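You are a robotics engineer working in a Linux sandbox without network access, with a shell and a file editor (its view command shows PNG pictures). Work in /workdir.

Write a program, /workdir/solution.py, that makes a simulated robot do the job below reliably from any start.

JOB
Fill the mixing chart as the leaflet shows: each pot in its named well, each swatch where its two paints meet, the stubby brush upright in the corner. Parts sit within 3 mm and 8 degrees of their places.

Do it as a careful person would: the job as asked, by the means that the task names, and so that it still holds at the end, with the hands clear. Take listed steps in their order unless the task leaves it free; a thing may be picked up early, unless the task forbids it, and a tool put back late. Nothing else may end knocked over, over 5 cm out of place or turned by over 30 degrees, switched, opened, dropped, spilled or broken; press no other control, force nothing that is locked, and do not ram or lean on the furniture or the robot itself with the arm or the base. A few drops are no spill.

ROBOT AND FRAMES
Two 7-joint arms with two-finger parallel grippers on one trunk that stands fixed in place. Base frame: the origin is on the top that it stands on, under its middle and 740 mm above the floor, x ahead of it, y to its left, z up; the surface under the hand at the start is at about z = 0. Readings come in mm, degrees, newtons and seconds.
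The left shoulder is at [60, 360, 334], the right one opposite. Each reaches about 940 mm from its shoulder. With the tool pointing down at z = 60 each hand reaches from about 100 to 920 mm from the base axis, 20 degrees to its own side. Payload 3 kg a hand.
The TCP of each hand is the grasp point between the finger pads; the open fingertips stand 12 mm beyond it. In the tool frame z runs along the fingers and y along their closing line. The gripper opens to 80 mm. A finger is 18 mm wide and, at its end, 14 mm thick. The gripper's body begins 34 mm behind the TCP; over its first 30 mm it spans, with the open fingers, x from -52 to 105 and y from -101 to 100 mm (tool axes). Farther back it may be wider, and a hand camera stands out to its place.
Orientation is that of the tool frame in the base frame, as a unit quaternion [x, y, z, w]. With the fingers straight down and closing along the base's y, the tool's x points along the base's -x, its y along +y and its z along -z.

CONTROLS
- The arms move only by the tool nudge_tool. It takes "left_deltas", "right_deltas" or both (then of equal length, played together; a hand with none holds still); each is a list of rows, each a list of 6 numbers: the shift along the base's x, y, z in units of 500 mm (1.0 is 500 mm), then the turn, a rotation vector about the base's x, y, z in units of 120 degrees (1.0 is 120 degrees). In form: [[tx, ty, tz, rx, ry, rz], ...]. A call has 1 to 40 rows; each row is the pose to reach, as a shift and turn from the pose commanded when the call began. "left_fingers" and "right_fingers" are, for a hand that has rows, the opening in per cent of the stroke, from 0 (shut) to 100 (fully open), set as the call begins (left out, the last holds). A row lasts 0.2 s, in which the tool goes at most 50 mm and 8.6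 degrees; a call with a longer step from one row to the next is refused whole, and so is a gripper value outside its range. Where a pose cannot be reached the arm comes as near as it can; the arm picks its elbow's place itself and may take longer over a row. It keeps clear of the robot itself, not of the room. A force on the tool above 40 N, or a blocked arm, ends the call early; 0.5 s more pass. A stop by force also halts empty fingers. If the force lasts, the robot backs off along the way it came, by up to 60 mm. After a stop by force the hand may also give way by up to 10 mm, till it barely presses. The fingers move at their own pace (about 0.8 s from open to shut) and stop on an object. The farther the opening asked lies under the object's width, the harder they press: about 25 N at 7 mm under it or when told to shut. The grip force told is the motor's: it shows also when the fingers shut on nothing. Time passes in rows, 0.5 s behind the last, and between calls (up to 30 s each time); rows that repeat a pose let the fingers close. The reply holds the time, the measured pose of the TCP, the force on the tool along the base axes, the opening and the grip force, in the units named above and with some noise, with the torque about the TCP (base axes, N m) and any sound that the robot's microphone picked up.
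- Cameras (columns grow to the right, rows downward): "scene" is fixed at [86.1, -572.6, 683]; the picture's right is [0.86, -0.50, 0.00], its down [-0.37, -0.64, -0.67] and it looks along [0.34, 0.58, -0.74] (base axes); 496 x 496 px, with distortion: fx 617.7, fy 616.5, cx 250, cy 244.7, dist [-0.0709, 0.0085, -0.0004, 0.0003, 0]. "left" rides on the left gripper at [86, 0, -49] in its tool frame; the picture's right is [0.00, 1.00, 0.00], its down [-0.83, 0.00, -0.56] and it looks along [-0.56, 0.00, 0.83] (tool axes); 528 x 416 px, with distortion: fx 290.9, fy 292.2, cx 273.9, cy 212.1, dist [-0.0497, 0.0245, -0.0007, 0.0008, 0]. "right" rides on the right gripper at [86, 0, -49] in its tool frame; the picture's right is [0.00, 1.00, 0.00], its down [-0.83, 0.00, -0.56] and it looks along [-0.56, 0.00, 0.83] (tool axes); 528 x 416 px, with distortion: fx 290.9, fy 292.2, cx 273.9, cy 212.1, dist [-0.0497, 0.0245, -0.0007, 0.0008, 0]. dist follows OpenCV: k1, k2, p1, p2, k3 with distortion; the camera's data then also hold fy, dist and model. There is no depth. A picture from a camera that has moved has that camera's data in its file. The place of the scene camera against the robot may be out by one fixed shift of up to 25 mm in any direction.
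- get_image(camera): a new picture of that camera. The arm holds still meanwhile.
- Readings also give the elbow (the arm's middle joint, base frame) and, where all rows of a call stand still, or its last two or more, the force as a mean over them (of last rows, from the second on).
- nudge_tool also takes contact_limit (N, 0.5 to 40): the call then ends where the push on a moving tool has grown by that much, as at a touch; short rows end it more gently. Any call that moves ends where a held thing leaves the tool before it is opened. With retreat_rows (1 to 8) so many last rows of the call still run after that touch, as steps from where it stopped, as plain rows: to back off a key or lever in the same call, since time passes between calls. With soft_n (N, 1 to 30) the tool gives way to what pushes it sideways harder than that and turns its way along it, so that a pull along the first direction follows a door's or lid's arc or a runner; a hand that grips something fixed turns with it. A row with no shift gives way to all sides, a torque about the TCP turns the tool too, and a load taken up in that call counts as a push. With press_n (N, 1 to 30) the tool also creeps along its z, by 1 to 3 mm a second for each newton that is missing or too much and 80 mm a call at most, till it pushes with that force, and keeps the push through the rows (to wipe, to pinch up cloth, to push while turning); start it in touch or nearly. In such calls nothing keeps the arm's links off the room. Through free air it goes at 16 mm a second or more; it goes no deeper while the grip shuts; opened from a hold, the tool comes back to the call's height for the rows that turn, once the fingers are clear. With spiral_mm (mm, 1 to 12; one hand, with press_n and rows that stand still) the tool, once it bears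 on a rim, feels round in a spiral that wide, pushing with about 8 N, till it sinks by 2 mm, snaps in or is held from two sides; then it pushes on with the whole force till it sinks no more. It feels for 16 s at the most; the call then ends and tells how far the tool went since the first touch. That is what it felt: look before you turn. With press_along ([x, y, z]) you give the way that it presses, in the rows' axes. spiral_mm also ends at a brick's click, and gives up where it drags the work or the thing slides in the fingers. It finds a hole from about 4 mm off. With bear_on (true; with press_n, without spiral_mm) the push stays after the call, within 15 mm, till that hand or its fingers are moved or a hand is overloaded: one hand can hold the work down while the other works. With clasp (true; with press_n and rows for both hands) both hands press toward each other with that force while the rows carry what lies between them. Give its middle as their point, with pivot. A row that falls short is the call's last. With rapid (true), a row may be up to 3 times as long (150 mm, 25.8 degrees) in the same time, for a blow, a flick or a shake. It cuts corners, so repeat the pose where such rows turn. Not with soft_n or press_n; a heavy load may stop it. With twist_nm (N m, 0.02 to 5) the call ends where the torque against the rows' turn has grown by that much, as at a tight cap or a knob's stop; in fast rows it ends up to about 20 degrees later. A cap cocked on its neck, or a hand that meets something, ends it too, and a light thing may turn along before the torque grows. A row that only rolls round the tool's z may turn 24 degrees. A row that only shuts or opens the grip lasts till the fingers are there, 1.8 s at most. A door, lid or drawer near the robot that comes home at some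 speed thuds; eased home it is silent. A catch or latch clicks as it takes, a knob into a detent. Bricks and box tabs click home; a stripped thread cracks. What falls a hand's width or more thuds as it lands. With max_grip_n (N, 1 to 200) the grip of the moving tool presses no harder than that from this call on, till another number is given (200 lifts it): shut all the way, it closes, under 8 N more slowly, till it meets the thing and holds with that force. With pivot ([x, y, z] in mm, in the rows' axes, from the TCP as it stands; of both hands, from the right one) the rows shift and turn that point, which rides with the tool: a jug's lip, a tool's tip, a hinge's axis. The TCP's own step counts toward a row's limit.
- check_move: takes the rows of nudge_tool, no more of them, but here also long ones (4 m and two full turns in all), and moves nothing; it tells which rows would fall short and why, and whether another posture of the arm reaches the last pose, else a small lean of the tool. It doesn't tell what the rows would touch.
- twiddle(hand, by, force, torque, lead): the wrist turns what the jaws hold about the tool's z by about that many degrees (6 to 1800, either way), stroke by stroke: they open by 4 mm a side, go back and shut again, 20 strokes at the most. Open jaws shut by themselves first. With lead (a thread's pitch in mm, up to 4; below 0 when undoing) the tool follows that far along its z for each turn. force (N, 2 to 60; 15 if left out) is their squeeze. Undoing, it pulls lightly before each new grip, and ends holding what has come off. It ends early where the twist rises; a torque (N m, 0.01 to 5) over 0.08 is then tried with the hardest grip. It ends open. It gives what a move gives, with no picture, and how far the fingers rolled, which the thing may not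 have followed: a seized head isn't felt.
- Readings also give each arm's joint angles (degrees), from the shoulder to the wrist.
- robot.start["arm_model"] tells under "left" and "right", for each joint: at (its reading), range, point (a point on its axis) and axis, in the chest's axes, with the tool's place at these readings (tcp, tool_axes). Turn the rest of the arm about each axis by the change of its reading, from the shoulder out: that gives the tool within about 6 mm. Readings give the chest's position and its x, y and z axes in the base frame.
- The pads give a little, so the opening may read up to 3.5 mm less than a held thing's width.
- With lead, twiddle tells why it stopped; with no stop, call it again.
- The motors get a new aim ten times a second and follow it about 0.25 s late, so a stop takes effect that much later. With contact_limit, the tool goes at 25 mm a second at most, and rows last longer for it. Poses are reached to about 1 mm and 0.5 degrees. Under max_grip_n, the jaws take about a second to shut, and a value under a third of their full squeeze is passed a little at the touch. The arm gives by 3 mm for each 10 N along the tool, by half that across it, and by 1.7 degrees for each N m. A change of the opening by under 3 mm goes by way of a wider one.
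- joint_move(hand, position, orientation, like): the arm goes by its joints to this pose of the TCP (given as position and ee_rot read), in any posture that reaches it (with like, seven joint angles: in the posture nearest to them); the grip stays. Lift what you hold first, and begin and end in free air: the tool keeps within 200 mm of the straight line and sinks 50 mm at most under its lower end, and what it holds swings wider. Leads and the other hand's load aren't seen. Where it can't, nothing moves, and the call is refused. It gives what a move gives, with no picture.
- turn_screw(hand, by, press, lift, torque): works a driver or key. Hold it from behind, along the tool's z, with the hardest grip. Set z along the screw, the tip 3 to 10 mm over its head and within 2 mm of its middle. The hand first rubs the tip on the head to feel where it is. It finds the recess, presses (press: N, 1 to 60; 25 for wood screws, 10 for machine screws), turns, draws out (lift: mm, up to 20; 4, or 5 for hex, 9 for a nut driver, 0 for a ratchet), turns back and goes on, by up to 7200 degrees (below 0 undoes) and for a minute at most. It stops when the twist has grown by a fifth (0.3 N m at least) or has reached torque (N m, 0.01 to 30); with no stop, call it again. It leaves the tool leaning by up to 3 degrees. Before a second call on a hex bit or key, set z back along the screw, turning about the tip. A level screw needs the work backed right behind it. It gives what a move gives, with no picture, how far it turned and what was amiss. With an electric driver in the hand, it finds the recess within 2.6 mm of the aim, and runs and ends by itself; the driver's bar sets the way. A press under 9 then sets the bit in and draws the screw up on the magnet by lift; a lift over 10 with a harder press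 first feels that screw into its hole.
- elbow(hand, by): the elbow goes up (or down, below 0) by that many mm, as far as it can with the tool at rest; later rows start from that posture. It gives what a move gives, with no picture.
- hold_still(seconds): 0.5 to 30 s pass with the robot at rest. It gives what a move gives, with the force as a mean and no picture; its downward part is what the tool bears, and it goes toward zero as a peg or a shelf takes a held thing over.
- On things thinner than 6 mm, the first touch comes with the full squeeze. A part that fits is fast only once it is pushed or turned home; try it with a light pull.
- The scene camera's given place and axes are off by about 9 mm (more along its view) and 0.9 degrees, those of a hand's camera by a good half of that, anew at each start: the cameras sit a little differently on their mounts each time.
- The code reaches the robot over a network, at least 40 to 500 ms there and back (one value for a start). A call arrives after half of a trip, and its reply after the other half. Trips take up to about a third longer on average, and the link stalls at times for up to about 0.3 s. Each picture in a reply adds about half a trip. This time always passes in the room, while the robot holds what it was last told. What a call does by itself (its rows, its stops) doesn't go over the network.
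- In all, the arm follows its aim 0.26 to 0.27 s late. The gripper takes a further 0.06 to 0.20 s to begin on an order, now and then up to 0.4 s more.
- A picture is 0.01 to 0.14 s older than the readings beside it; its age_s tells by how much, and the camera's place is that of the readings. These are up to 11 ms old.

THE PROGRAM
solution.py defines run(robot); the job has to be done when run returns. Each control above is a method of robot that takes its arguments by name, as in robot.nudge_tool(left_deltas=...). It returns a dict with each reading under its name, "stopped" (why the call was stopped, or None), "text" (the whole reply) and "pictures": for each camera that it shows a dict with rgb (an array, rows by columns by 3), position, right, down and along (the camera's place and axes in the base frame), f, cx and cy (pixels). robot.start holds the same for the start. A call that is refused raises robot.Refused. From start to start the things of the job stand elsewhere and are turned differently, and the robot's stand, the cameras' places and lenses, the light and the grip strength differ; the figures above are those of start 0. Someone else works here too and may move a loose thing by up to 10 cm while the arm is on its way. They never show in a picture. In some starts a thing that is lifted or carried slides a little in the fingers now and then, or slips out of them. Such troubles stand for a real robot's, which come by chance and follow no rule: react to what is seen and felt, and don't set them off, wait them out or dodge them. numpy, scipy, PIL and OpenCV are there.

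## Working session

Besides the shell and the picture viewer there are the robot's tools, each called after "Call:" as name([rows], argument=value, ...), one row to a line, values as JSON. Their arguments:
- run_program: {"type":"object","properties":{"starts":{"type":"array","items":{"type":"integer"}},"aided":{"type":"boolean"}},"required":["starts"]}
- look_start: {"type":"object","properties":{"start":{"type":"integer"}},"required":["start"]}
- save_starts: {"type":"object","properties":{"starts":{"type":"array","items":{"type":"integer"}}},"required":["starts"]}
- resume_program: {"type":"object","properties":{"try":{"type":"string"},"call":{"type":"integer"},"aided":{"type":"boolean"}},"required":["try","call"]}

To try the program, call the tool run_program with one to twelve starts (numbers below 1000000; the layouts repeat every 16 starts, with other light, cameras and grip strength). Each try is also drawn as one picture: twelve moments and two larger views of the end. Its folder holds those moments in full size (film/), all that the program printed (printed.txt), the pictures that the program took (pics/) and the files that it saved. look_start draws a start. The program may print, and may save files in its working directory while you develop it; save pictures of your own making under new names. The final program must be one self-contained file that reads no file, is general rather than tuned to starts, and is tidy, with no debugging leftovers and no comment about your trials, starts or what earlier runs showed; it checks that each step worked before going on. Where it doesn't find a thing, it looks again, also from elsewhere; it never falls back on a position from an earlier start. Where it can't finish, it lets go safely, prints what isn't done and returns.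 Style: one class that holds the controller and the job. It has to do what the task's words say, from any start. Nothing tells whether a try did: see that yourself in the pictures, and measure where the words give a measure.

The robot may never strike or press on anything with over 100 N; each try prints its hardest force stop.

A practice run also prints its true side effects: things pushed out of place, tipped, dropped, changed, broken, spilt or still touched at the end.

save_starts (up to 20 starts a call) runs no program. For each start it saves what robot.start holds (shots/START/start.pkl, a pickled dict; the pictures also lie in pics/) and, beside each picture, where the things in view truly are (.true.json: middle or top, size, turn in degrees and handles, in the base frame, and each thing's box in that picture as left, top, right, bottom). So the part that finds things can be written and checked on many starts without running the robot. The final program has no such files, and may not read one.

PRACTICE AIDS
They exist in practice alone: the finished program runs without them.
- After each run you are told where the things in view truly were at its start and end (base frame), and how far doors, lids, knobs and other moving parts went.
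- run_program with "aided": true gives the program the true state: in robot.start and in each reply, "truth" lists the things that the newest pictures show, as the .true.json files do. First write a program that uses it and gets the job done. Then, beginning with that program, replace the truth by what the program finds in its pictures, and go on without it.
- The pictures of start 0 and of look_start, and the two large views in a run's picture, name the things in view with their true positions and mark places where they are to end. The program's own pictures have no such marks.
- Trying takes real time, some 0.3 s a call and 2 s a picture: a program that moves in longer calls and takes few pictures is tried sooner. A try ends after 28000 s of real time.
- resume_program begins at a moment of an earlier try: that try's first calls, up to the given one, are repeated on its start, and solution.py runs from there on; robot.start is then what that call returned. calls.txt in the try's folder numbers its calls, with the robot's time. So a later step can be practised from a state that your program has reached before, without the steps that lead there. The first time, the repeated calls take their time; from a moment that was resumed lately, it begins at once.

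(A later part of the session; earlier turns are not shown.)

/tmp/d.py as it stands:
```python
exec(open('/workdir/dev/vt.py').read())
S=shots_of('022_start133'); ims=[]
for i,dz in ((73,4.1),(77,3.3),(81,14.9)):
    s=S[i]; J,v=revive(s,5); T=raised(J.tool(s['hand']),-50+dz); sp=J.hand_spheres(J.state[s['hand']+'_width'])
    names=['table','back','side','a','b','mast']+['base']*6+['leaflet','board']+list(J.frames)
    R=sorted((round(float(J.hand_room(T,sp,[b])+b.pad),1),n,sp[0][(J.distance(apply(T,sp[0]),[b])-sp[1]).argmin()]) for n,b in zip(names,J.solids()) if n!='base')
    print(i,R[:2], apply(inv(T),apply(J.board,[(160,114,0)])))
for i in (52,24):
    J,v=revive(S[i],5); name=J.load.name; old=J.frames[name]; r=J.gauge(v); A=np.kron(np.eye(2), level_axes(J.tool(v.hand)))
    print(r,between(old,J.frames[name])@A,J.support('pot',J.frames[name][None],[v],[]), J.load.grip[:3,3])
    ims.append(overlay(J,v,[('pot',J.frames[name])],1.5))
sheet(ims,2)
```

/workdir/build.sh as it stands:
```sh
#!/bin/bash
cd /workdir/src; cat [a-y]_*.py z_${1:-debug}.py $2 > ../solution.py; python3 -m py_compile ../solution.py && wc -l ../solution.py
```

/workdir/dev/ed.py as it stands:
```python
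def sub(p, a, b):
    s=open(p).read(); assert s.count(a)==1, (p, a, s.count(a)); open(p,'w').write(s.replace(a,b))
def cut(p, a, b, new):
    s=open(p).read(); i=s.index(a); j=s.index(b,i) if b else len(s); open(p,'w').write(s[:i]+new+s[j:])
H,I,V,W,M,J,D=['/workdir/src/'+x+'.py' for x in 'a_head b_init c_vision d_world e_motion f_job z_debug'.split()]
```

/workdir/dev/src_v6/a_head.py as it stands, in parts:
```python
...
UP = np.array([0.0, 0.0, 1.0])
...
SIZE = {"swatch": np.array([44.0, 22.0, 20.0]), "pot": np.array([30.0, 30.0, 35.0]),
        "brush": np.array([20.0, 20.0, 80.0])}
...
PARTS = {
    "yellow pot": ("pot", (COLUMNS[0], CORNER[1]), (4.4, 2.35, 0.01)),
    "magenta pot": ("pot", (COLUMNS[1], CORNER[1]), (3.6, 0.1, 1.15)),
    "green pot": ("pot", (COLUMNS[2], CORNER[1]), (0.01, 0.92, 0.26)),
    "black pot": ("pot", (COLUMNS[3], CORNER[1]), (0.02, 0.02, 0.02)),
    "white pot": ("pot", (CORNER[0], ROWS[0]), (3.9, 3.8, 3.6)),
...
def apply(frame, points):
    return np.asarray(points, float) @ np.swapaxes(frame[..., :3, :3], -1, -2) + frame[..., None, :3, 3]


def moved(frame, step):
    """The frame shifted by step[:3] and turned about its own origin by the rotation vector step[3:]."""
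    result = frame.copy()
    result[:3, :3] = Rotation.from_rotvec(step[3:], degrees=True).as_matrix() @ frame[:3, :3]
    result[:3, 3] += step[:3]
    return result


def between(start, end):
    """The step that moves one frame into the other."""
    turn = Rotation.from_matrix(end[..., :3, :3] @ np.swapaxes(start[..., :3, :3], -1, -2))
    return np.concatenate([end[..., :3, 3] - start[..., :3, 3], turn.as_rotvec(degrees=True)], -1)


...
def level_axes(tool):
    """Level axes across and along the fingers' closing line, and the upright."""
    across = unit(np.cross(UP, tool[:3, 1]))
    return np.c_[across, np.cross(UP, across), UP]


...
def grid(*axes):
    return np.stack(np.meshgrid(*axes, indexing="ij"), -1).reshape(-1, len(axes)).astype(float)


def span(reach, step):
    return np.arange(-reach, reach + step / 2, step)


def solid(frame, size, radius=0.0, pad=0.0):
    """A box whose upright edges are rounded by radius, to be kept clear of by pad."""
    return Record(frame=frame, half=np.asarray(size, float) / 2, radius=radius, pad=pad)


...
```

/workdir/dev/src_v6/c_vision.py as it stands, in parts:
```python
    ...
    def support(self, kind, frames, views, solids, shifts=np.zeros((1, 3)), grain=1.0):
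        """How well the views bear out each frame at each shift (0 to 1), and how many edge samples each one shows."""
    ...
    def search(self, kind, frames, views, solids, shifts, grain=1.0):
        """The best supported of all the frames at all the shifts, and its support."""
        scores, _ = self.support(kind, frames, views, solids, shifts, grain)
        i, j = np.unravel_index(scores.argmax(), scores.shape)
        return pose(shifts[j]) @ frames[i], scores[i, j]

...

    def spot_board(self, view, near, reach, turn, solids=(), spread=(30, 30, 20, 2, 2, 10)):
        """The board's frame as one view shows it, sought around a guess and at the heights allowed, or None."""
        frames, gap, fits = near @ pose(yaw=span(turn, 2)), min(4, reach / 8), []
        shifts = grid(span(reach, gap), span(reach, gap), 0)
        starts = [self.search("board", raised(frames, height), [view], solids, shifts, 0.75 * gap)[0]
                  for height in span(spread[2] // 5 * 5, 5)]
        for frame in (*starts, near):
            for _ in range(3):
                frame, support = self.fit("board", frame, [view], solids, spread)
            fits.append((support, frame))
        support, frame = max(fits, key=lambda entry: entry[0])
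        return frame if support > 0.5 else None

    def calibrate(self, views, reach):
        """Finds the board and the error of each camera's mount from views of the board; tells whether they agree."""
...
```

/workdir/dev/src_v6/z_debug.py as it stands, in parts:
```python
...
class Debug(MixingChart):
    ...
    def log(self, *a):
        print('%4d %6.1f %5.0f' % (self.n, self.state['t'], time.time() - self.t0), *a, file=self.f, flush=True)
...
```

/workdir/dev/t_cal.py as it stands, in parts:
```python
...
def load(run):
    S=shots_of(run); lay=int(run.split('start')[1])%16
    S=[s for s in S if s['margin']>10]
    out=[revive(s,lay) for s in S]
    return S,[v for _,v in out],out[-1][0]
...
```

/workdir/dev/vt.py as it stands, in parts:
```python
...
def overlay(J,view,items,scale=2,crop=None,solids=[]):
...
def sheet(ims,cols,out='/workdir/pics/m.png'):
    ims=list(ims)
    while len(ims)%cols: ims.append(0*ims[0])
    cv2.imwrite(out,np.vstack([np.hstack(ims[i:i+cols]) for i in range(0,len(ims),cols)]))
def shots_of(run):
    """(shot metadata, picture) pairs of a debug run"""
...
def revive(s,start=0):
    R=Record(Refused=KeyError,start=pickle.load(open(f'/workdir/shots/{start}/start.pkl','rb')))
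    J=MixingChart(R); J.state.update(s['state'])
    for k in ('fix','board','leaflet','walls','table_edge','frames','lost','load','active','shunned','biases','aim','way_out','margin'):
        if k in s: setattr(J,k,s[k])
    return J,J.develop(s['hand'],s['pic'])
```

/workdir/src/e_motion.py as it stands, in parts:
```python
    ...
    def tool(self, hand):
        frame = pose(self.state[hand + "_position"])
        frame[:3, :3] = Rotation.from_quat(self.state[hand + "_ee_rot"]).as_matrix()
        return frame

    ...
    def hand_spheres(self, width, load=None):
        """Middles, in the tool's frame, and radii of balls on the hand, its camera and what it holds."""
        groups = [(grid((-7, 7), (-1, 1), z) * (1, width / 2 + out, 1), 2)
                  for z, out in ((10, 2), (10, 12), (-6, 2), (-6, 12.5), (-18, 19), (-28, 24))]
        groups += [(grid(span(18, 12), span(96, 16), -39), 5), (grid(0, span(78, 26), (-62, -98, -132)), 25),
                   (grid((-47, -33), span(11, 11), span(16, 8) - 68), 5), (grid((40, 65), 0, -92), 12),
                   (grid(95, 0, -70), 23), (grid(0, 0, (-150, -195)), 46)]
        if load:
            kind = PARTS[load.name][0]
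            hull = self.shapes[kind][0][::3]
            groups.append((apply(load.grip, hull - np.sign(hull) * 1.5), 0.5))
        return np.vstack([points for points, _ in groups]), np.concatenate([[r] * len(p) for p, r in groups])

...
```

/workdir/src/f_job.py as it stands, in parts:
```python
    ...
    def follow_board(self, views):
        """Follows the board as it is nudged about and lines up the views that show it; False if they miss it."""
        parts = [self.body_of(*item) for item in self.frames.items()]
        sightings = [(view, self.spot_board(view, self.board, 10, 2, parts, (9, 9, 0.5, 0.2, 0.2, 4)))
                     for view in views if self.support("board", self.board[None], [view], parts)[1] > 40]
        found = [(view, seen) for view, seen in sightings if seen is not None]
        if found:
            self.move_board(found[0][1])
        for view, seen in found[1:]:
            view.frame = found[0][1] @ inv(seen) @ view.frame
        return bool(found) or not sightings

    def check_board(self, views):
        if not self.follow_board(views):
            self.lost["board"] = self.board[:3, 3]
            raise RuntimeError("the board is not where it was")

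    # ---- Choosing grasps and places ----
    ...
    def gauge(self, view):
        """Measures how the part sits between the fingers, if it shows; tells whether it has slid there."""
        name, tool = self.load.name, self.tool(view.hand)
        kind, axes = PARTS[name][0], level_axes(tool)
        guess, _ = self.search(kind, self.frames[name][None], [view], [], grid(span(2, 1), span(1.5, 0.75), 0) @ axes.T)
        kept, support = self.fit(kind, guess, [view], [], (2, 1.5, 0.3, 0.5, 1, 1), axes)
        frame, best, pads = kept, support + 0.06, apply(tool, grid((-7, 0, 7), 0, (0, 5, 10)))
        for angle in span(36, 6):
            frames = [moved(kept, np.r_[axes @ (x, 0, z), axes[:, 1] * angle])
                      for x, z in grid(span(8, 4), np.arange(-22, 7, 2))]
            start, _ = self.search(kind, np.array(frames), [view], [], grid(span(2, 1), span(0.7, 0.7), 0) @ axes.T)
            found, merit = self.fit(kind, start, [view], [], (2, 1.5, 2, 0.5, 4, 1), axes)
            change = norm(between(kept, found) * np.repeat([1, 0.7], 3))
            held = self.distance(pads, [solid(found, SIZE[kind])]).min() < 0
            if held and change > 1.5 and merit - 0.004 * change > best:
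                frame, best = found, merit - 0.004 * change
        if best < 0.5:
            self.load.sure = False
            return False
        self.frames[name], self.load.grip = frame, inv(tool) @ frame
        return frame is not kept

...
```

View /workdir/pics/m.png

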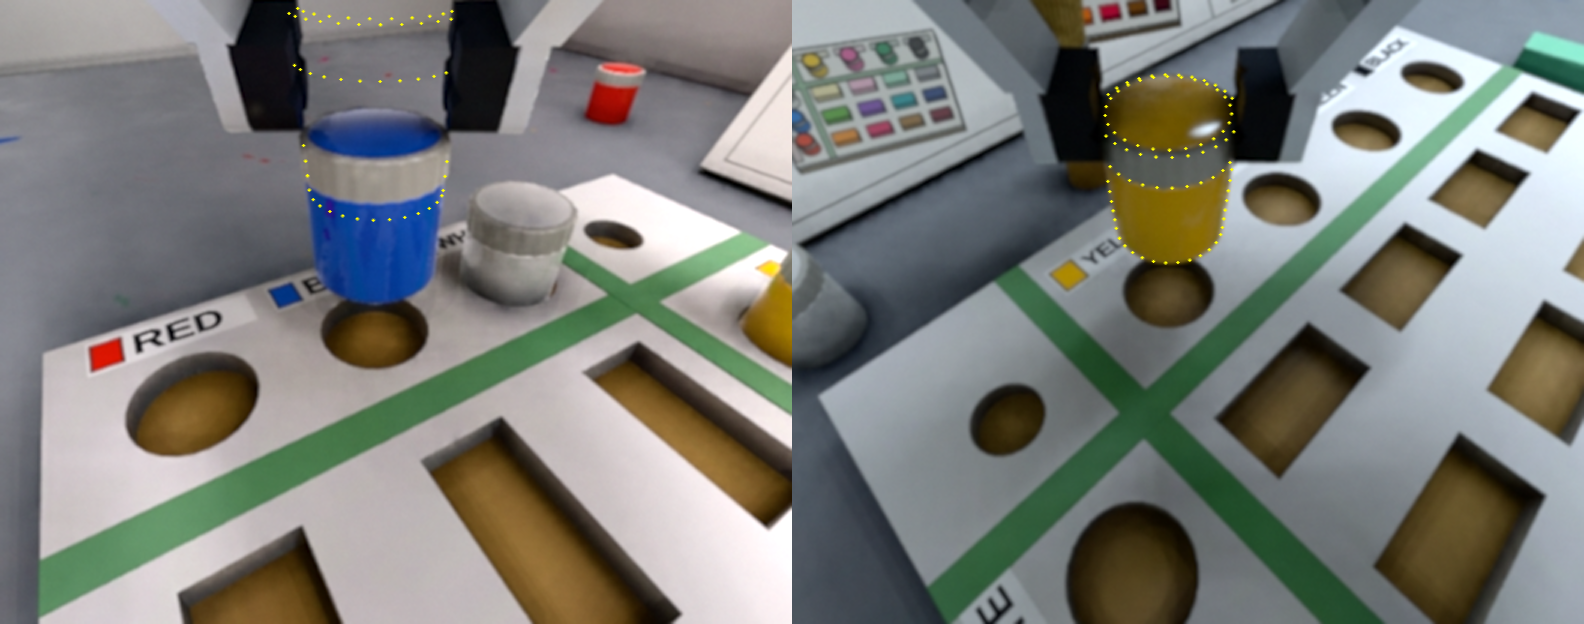

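```bash
cd /workdir; python3 - <<'E'
exec(open('/workdir/dev/ed.py').read())
sub(M,"(grid((-47, -33), span(11, 11), span(16, 8) - 68), 5), (grid((40, 65), 0, -92), 12),","(grid((-47, -33), span(11, 11), span(21, 7) - 63), 5), (grid((40, 65), 0, -92), 12),")
sub(M,"""            groups.append((apply(load.grip, hull - np.sign(hull) * 1.5), 0.5))
""","""            hull = apply(load.grip, hull - np.sign(hull) * 1.5)
            groups += [(hull + UP * sag, 0.5) for sag in ((0,) if load.sure else (0, 18))]
""")
sub(M,'''"""Middles, in the tool's frame, and radii of balls on the hand, its camera and what it holds."""''','''"""Middles, in the tool's frame, and radii of balls on the hand, its camera and wherever its load may hang."""''')
sub(J,"apply(tool, grid((-7, 0, 7), 0, (0, 5, 10)))","apply(tool, grid((-7, 0, 7), 0, (0, 6, 12)))")
sub(J,"[solid(found, SIZE[kind])]).min() < 0\n","[solid(found, SIZE[kind])]).min() < 1\n")
sub(V,"def spot_board(self, view, near, reach, turn, solids=(), spread=(30, 30, 20, 2, 2, 10)):","def spot_board(self, view, near, reach, turn, solids=(), spread=(30, 30, 20, 2, 2, 10), least=0.5):")
sub(V,"        return frame if support > 0.5 else None\n\n    def calibrate","        return frame if support > least else None\n\n    def calibrate")
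sub(J,"(9, 9, 0.5, 0.2, 0.2, 4)))\n","(9, 9, 0.5, 0.2, 0.2, 4), 0.42))\n")
sub(J,'''    def check_board(self, views):
        if not self.follow_board(views):
''','''    def check_board(self, views):
        """Follows the board; if the views miss it, it counts as lost and the last viewpoint is shunned."""
        if not self.follow_board(views):
            self.shunned.append((self.active, self.aim))
''')
E
awk 'length>120' src/[a-y]_*.py; python3 /tmp/d.py
```

```text
73 [(-2.6, 'board', array([-47.,   0., -42.])), (7.6, 'table', array([-7.  , 34.85, 10.  ]))] [[-51.44  -0.51 -43.22]]
77 [(-3.1, 'board', array([-47.,   0., -42.])), (6.3, 'table', array([-7., 35., 10.]))] [[-50.9   -0.5  -44.51]]
81 [(-0.8, 'board', array([-47.,   0., -49.])), (5.5, 'blue pot', array([-7. , 21.9, 10. ]))] [[-52.01  -0.16 -54.38]]
True [ -0.66  -0.43 -21.78  -0.03  -1.22  -0.01] (array([[0.77]]), array([[91.]])) [ 7.29 -0.39 30.31]
True [  0.17  -0.07 -11.87   0.06  -0.35   0.  ] (array([[0.7]]), array([[85.]])) [-0.65  0.13 20.19]
```

View /workdir/pics/m.png

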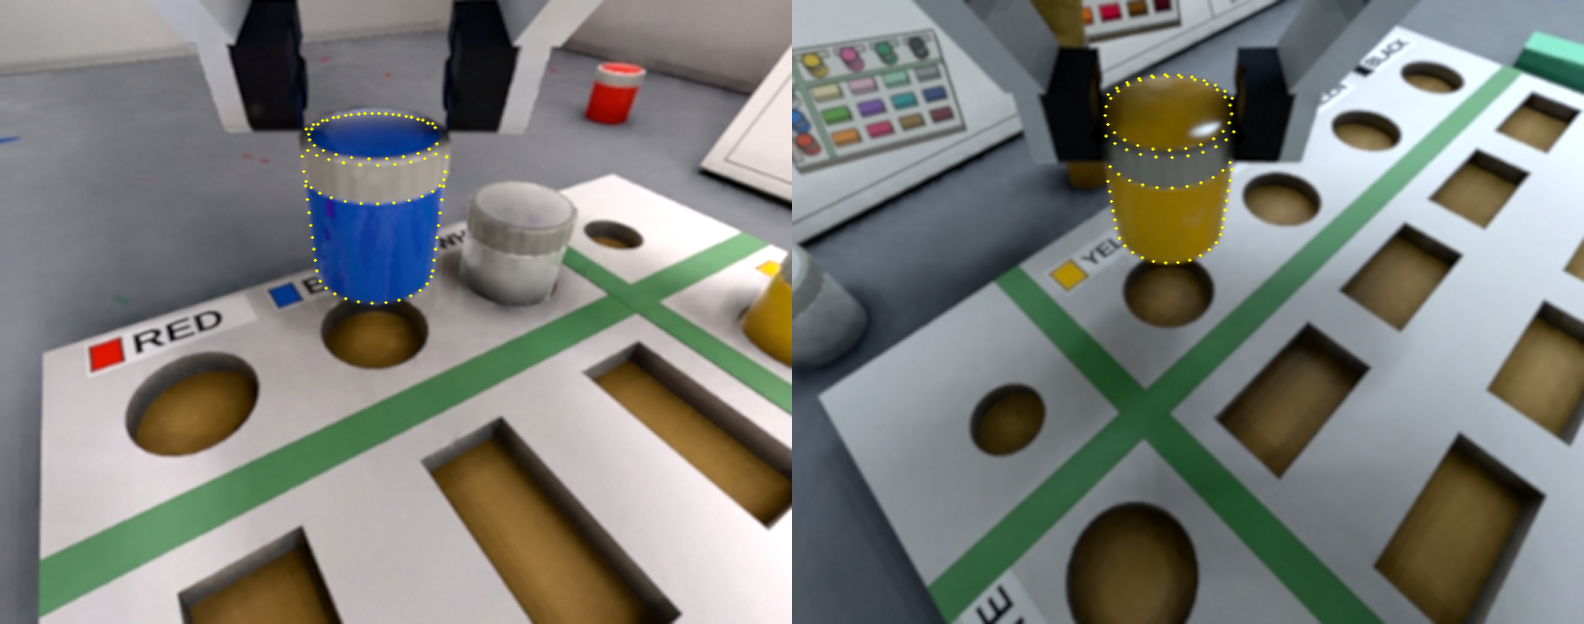

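```bash
cd /workdir; cat > /tmp/e.py <<'E'
import glob,re,numpy as np
out=[]
for f in sorted(glob.glob('/workdir/runs/0[0-2]*/log.txt')):
    L=open(f).read().split('\n'); t=None
    for i,l in enumerate(L):
        m=re.search(r' jm .* t(-?\d+) err',l)
        if m: t=int(m.group(1))
        m=re.search(r' sl \[\s*(\S+)\s+(\S+)\s+([\d.]+)\s*\] err \[\s*(\S+)\s+(\S+)\s+(\S+).*\] 5 F',l)
        if m and t and t>=45:
            z=float(m.group(3))+float(m.group(6)); a=np.radians(t)
            out.append((round((52*np.sin(a)-z)/np.cos(a),1),t,round(z,1),'stopped' in l,f.split('/')[3]))
for o in sorted(out)[-14:]: print(o)
E
python3 /tmp/e.py
cat > /tmp/g.py <<'E'
exec(open('/workdir/dev/vt.py').read())
import os,re
cv2.setNumThreads(1); n=0
for r in sorted(glob.glob('/workdir/runs/02[12]_*/shots.pkl'))[int(sys.argv[1])::2]:
    run=r.split('/')[3]; S=shots_of(run); log={int(l.split()[0]):l for l in open(f'/workdir/runs/{run}/log.txt') if 'GAUGE' in l}
    for s in S:
        if s['load'] and s['n'] in log:
            J,v=revive(s,int(run.split('start')[1])%16); name=J.load.name; old=J.frames[name]; r=J.gauge(v); n+=1
            A=np.kron(np.eye(2), level_axes(J.tool(v.hand))); d=between(old,J.frames[name])@A
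            was=np.array(re.search(r'\[(.*)\]',log[s['n']]).group(1).split(),float)
            if abs(d-was).max()>1.5 or r!=('SLID' in log[s['n']]): print(run,log[s['n']].strip(),'->',r,J.load.sure,d.round(1),J.support(PARTS[name][0],J.frames[name][None],[v],[])[0].item().__round__(2),flush=True)
print('done',n)
E
(OMP_NUM_THREADS=1 timeout 560 python3 /tmp/g.py 0 > /tmp/c0.txt 2>&1 &  OMP_NUM_THREADS=1 timeout 560 python3 /tmp/g.py 1 > /tmp/c1.txt 2>&1; wait); cat /tmp/c0.txt /tmp/c1.txt
```

```text
(np.float64(32.7), 48, 16.8, False, '021_start119')
(np.float64(32.7), 54, 22.9, False, '015_start25')
(np.float64(32.8), 54, 22.8, False, '022_start133')
(np.float64(33.0), 48, 16.6, False, '022_start154')
(np.float64(33.2), 54, 22.6, False, '017_start102')
(np.float64(33.3), 54, 22.5, False, '015_start17')
(np.float64(37.5), 60, 26.3, False, '015_start26')
(np.float64(38.5), 60, 25.8, False, '017_start106')
(np.float64(38.9), 60, 25.6, False, '022_start154')
(np.float64(40.7), 54, 18.2, False, '016_start39')
(np.float64(41.5), 54, 17.7, False, '015_start26')
(np.float64(42.7), 54, 17.0, False, '021_start115')
(np.float64(44.1), 54, 16.2, False, '019_start111')
(np.float64(44.4), 54, 16.0, False, '015_start18')
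done 251
021_start115 588 1345.8  2105 GAUGE maroon swatch SLID [-0.2  1.6  3.7  0.  -4.4  0.3] 0.79 -> False True [ 0.7  0.7 -0.  -0.   0.  -0.1] 0.65
022_start114 255  578.9  1109 GAUGE pale pink swatch SLID [ 0.   1.  -5.2  0.  -6.5 -0.2] 0.77 -> True True [-0.9  0.9 -7.3  0.  -0.5 -0.4] 0.78
022_start133 297  642.1  1484 GAUGE blue pot SLID [ 4.2 -0.1  5.8  0.1  0.  -0. ] 0.53 -> True True [ -0.7  -0.4 -21.8  -0.   -1.2  -0. ] 0.77
done 272
```

```bash
cd /workdir; grep -n "span(21, 7)" src/e_motion.py; sed -n '/def gauge/,/return frame is not kept/p' src/f_job.py; awk '$1>=575 && $1<=600' runs/021_start115/log.txt | grep -v "  track" | cut -c1-190; cat > /tmp/d.py <<'E'
exec(open('/workdir/dev/vt.py').read())
s=[s for s in shots_of('021_start115') if s['n']==588][0]
J,v=revive(s,3); name=J.load.name; old=J.frames[name]; A=np.kron(np.eye(2), level_axes(J.tool(v.hand)))
fit=J.fit
def spy(*a,**k):
    r=fit(*a,**k); print((between(old,a[1])@A).round(1),(between(old,r[0])@A).round(1),round(r[1],2)); return r
J.fit=spy; J.gauge(v)
sheet([overlay(J,v,[('swatch',old)],1.5),overlay(J,v,[('swatch',moved(old,A@[-.2,1.6,3.7,0,-4.4,.3]))],1.5)],2)
E
python3 /tmp/d.py
```

```text
85:                   (grid((-47, -33), span(11, 11), span(21, 7) - 63), 5), (grid((40, 65), 0, -92), 12),
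    def gauge(self, view):
        """Measures how the part sits between the fingers, if it shows; tells whether it has slid there."""
        name, tool = self.load.name, self.tool(view.hand)
        kind, axes = PARTS[name][0], level_axes(tool)
        guess, _ = self.search(kind, self.frames[name][None], [view], [], grid(span(2, 1), span(1.5, 0.75), 0) @ axes.T)
        kept, support = self.fit(kind, guess, [view], [], (2, 1.5, 0.3, 0.5, 1, 1), axes)
        frame, best, pads = kept, support + 0.06, apply(tool, grid((-7, 0, 7), 0, (0, 6, 12)))
        for angle in span(36, 6):
            frames = [moved(kept, np.r_[axes @ (x, 0, z), axes[:, 1] * angle])
                      for x, z in grid(span(8, 4), np.arange(-22, 7, 2))]
            start, _ = self.search(kind, np.array(frames), [view], [], grid(span(2, 1), span(0.7, 0.7), 0) @ axes.T)
            found, merit = self.fit(kind, start, [view], [], (2, 1.5, 2, 0.5, 4, 1), axes)
            change = norm(between(kept, found) * np.repeat([1, 0.7], 3))
            held = self.distance(pads, [solid(found, SIZE[kind])]).min() < 1
            if held and change > 1.5 and merit - 0.004 * change > best:
                frame, best = found, merit - 0.004 * change
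        if best < 0.5:
            self.load.sure = False
            return False
        self.frames[name], self.load.grip = frame, inv(tool) @ frame
        return frame is not kept
 575 1318.0  2074   sl [219.    6.1  85.5] err [ 1.06 -0.57 -0.15 -0.04  0.05 -0.07]  F [-0.4, 0.8, -0.8] dq 10.0 w 29.2 
 577 1319.3  2076   look right 90
 577 1319.3  2076 BOARD [-0.11 -0.08 -0.  ] 0.81 dz -0.00
 577 1319.3  2077 TRACK brown swatch seated ok [ 0.11 -0.51  0.    0.    0.   -0.3 ] sup 0.82
 577 1319.3  2086 PLAN maroon swatch [ 177. -281.   10.] [-0. -0.  1.] ('right', '[ 176.6 -281.    23.8] y66 t54', 60, 'layover', False)
 578 1331.3  2090   jm right [ 176.1 -281.4   73.7] y66 t54 err 0.6 dq 1.0 [ 51.   7.  -2. 167. -15.  60.  -2.] w 29.2 arm [9.] 
 579 1333.2  2091   fingers 60.0 60.0 0.1 F [0.1, 0.1, 0.0]
 581 1334.5  2093   look right 91
 581 1334.5  2093 TRACK maroon swatch loose ok [-0.22 -0.23  0.    0.   -0.    0.46] sup 0.79
 582 1336.3  2094   sl [ 176.4 -281.2   73.8] err [-0.27  0.22 -0.23 -0.02  0.16 -0.23]  F [-0.7, -0.2, 0.7] dq 0.0 w 60.0 
 583 1339.2  2096   sl [ 176.4 -281.2   23.8] err [ 0.53 -1.48  1.57 -0.01  0.04 -0.08] 5 F [-0.2, -0.4, 0.1] dq 12.0 w 60.0 
 584 1341.1  2098   fingers 0 43.5 25.0 F [0.1, -0.5, -0.4]
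 585 1342.4  2100   sl [ 176.5 -281.6   73.8] err [ 1.2  -0.71 -1.03 -0.02  0.15  0.35]  F [0.7, 1.0, -0.2] dq 12.0 w 43.5 
 586 1344.5  2102   jm right [ 299.7 -244.3   75.7] y37 t54 err 0.7 dq 1.0 [ 31.  19.  -1. 143.  -6.  72.  -2.] w 43.1 arm [47.] 
 588 1345.8  2105   look right 92
 588 1345.8  2105 GAUGE maroon swatch SLID [-0.2  1.6  3.7  0.  -4.4  0.3] 0.79
 589 1348.4  2107   jm right [ 297.1 -243.9   71.4] y37 t49 err 0.4 dq 1.0 [ 30.  16.  -1. 146.  -6.  67.  -3.] w 43.1 arm [49.] 
 591 1349.7  2110   look right 93
 591 1349.7  2110 GAUGE maroon swatch ok [-0.5  0.2 -0.  -0.  -0.1 -0.2] 0.82
 592 1353.6  2113   sl [ 297.2 -243.7   27.6] err [ 0.38  0.88  0.78  0.12 -0.02  0.02] 4 F [0.0, 0.5, 0.9] dq 8.0 w 43.1 
 593 1355.0  2115   sl [ 297.2 -243.7    1.6] err [ 0.18  1.18 25.58  0.12 -0.02  0.02] 3 F [0.0, 0.4, 1.1] dq 0.0 w 43.1 stopped in row 2 (
 594 1356.8  2116   fingers 51.6 51.2 0.0 F [-0.9, -0.3, 0.3]
 595 1358.2  2116   sl [ 297.3 -243.4   71.5] err [-0.27  0.18 -0.31  0.12 -0.12  0.03]  F [0.3, -0.2, 0.4] dq 8.0 w 51.2 
 597 1359.5  2118   look right 94
 597 1359.5  2118 TRACK maroon swatch loose ok [-1.36  2.25 -0.   -0.    0.    0.21] sup 0.81
 597 1359.5  2120 PLAN maroon swatch [ 299. -240.   10.] [-0.  0.  1.] ('left', '[ 299.3 -240.1   21.5] y-53 t0', 38, 'final', False)
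 598 1363.7  2122   jm right [ 389.9 -288.9  273.6] y18 t25 err 0.7 dq 1.0 [ 15. -17.  -2. 144.  -3.  78.  -2.] w 51.2 arm [48.] 
 599 1365.8  2124   jm right [ 340.3 -370.5  470.5] y0 t0 err 0.8 dq 0.0 [ -2. -51.  -0. 141.  -0.  90.  -2.] w 51.2 arm [31.] 
 600 1368.3  2125   jm left [491.6  78.  352.2] y-26 t0 err 0.9 dq 2.0 [ 32.  -6.   2. 123.   0.  64.   7.] w 29.4 arm [56.] 
[ 0.   0.7  0.   0.  -0.  -0. ] [ 0.7  0.7 -0.  -0.   0.  -0.1] 0.65
[ -3.3   0.7 -22.    0.  -36.   -0.1] [ -3.9   0.9 -23.    0.  -34.8  -0. ] 0.55
[ -4.3   0.7 -22.    0.  -30.   -0.1] [ -3.9   1.  -22.2   0.  -31.8   0. ] 0.52
[ -2.3   0.7  -4.    0.  -24.   -0.1] [ -2.1  -0.3  -3.2   0.  -18.1   0. ] 0.49
[ -2.3   0.   -4.    0.  -18.   -0.1] [ -1.8  -0.8  -3.8   0.  -14.1  -0. ] 0.46
[ -3.3   0.7 -22.    0.  -12.   -0.1] [ -3.    0.9 -22.5   0.  -17.4  -0. ] 0.5
[-0.3  0.7 -6.   0.  -6.  -0.1] [ 0.3  0.4 -5.9  0.  -5.4  0.2] 0.69
[-0.3  0.  -4.  -0.   0.  -0.1] [ 0.4  0.7 -4.3 -0.   0.4  0.1] 0.7
[-1.3  0.  -6.  -0.   6.  -0.1] [-0.7 -0.  -5.8 -0.   6.6  0.1] 0.7
[-2.3  0.  -6.  -0.  12.  -0.1] [-1.5  0.6 -6.2 -0.  12.4  0. ] 0.63
[-3.3  0.  -6.  -0.  18.  -0.1] [-2.3 -0.2 -6.3 -0.  18.5  0.1] 0.46
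[-3.3  1.4 -0.  -0.  24.  -0.1] [-2.6  1.5 -0.1 -0.  24.3  0. ] 0.67
[-4.3  1.4  2.  -0.  30.  -0.1] [-2.9  1.2  2.  -0.1 29.7 -0. ] 0.68
[-5.3  0.  -6.  -0.  36.  -0.1] [-4.8  0.3 -5.8 -0.2 35.4  0.4] 0.42
```

View /workdir/pics/m.png

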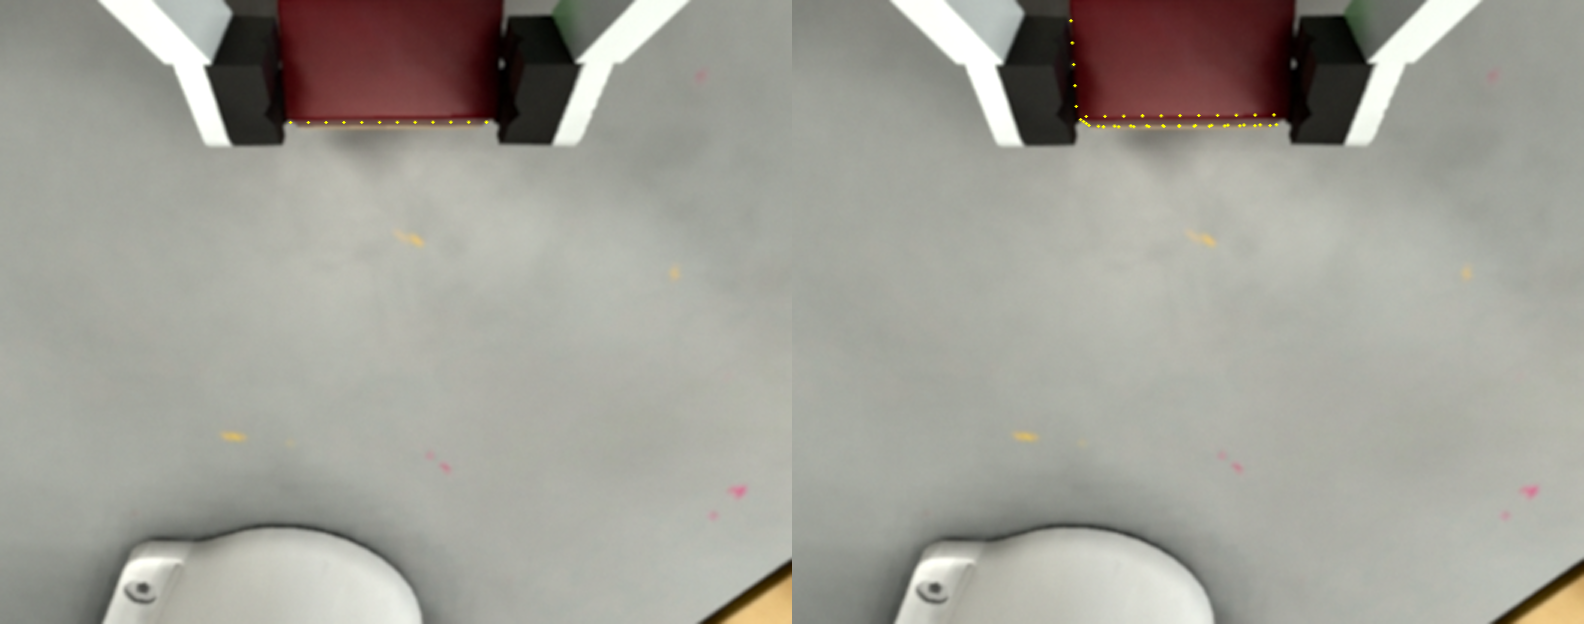

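```bash
cd /workdir; python3 - <<'E'
exec(open('/workdir/dev/ed.py').read())
sub(M,"span(21, 7) - 63), 5)","span(18, 9) - 66), 5)")
E
awk 'length>120' src/[a-y]_*.py; rm -rf dev/src_v7; cp -r src dev/src_v7; ./build.sh
```

```text
1457 ../solution.py
```

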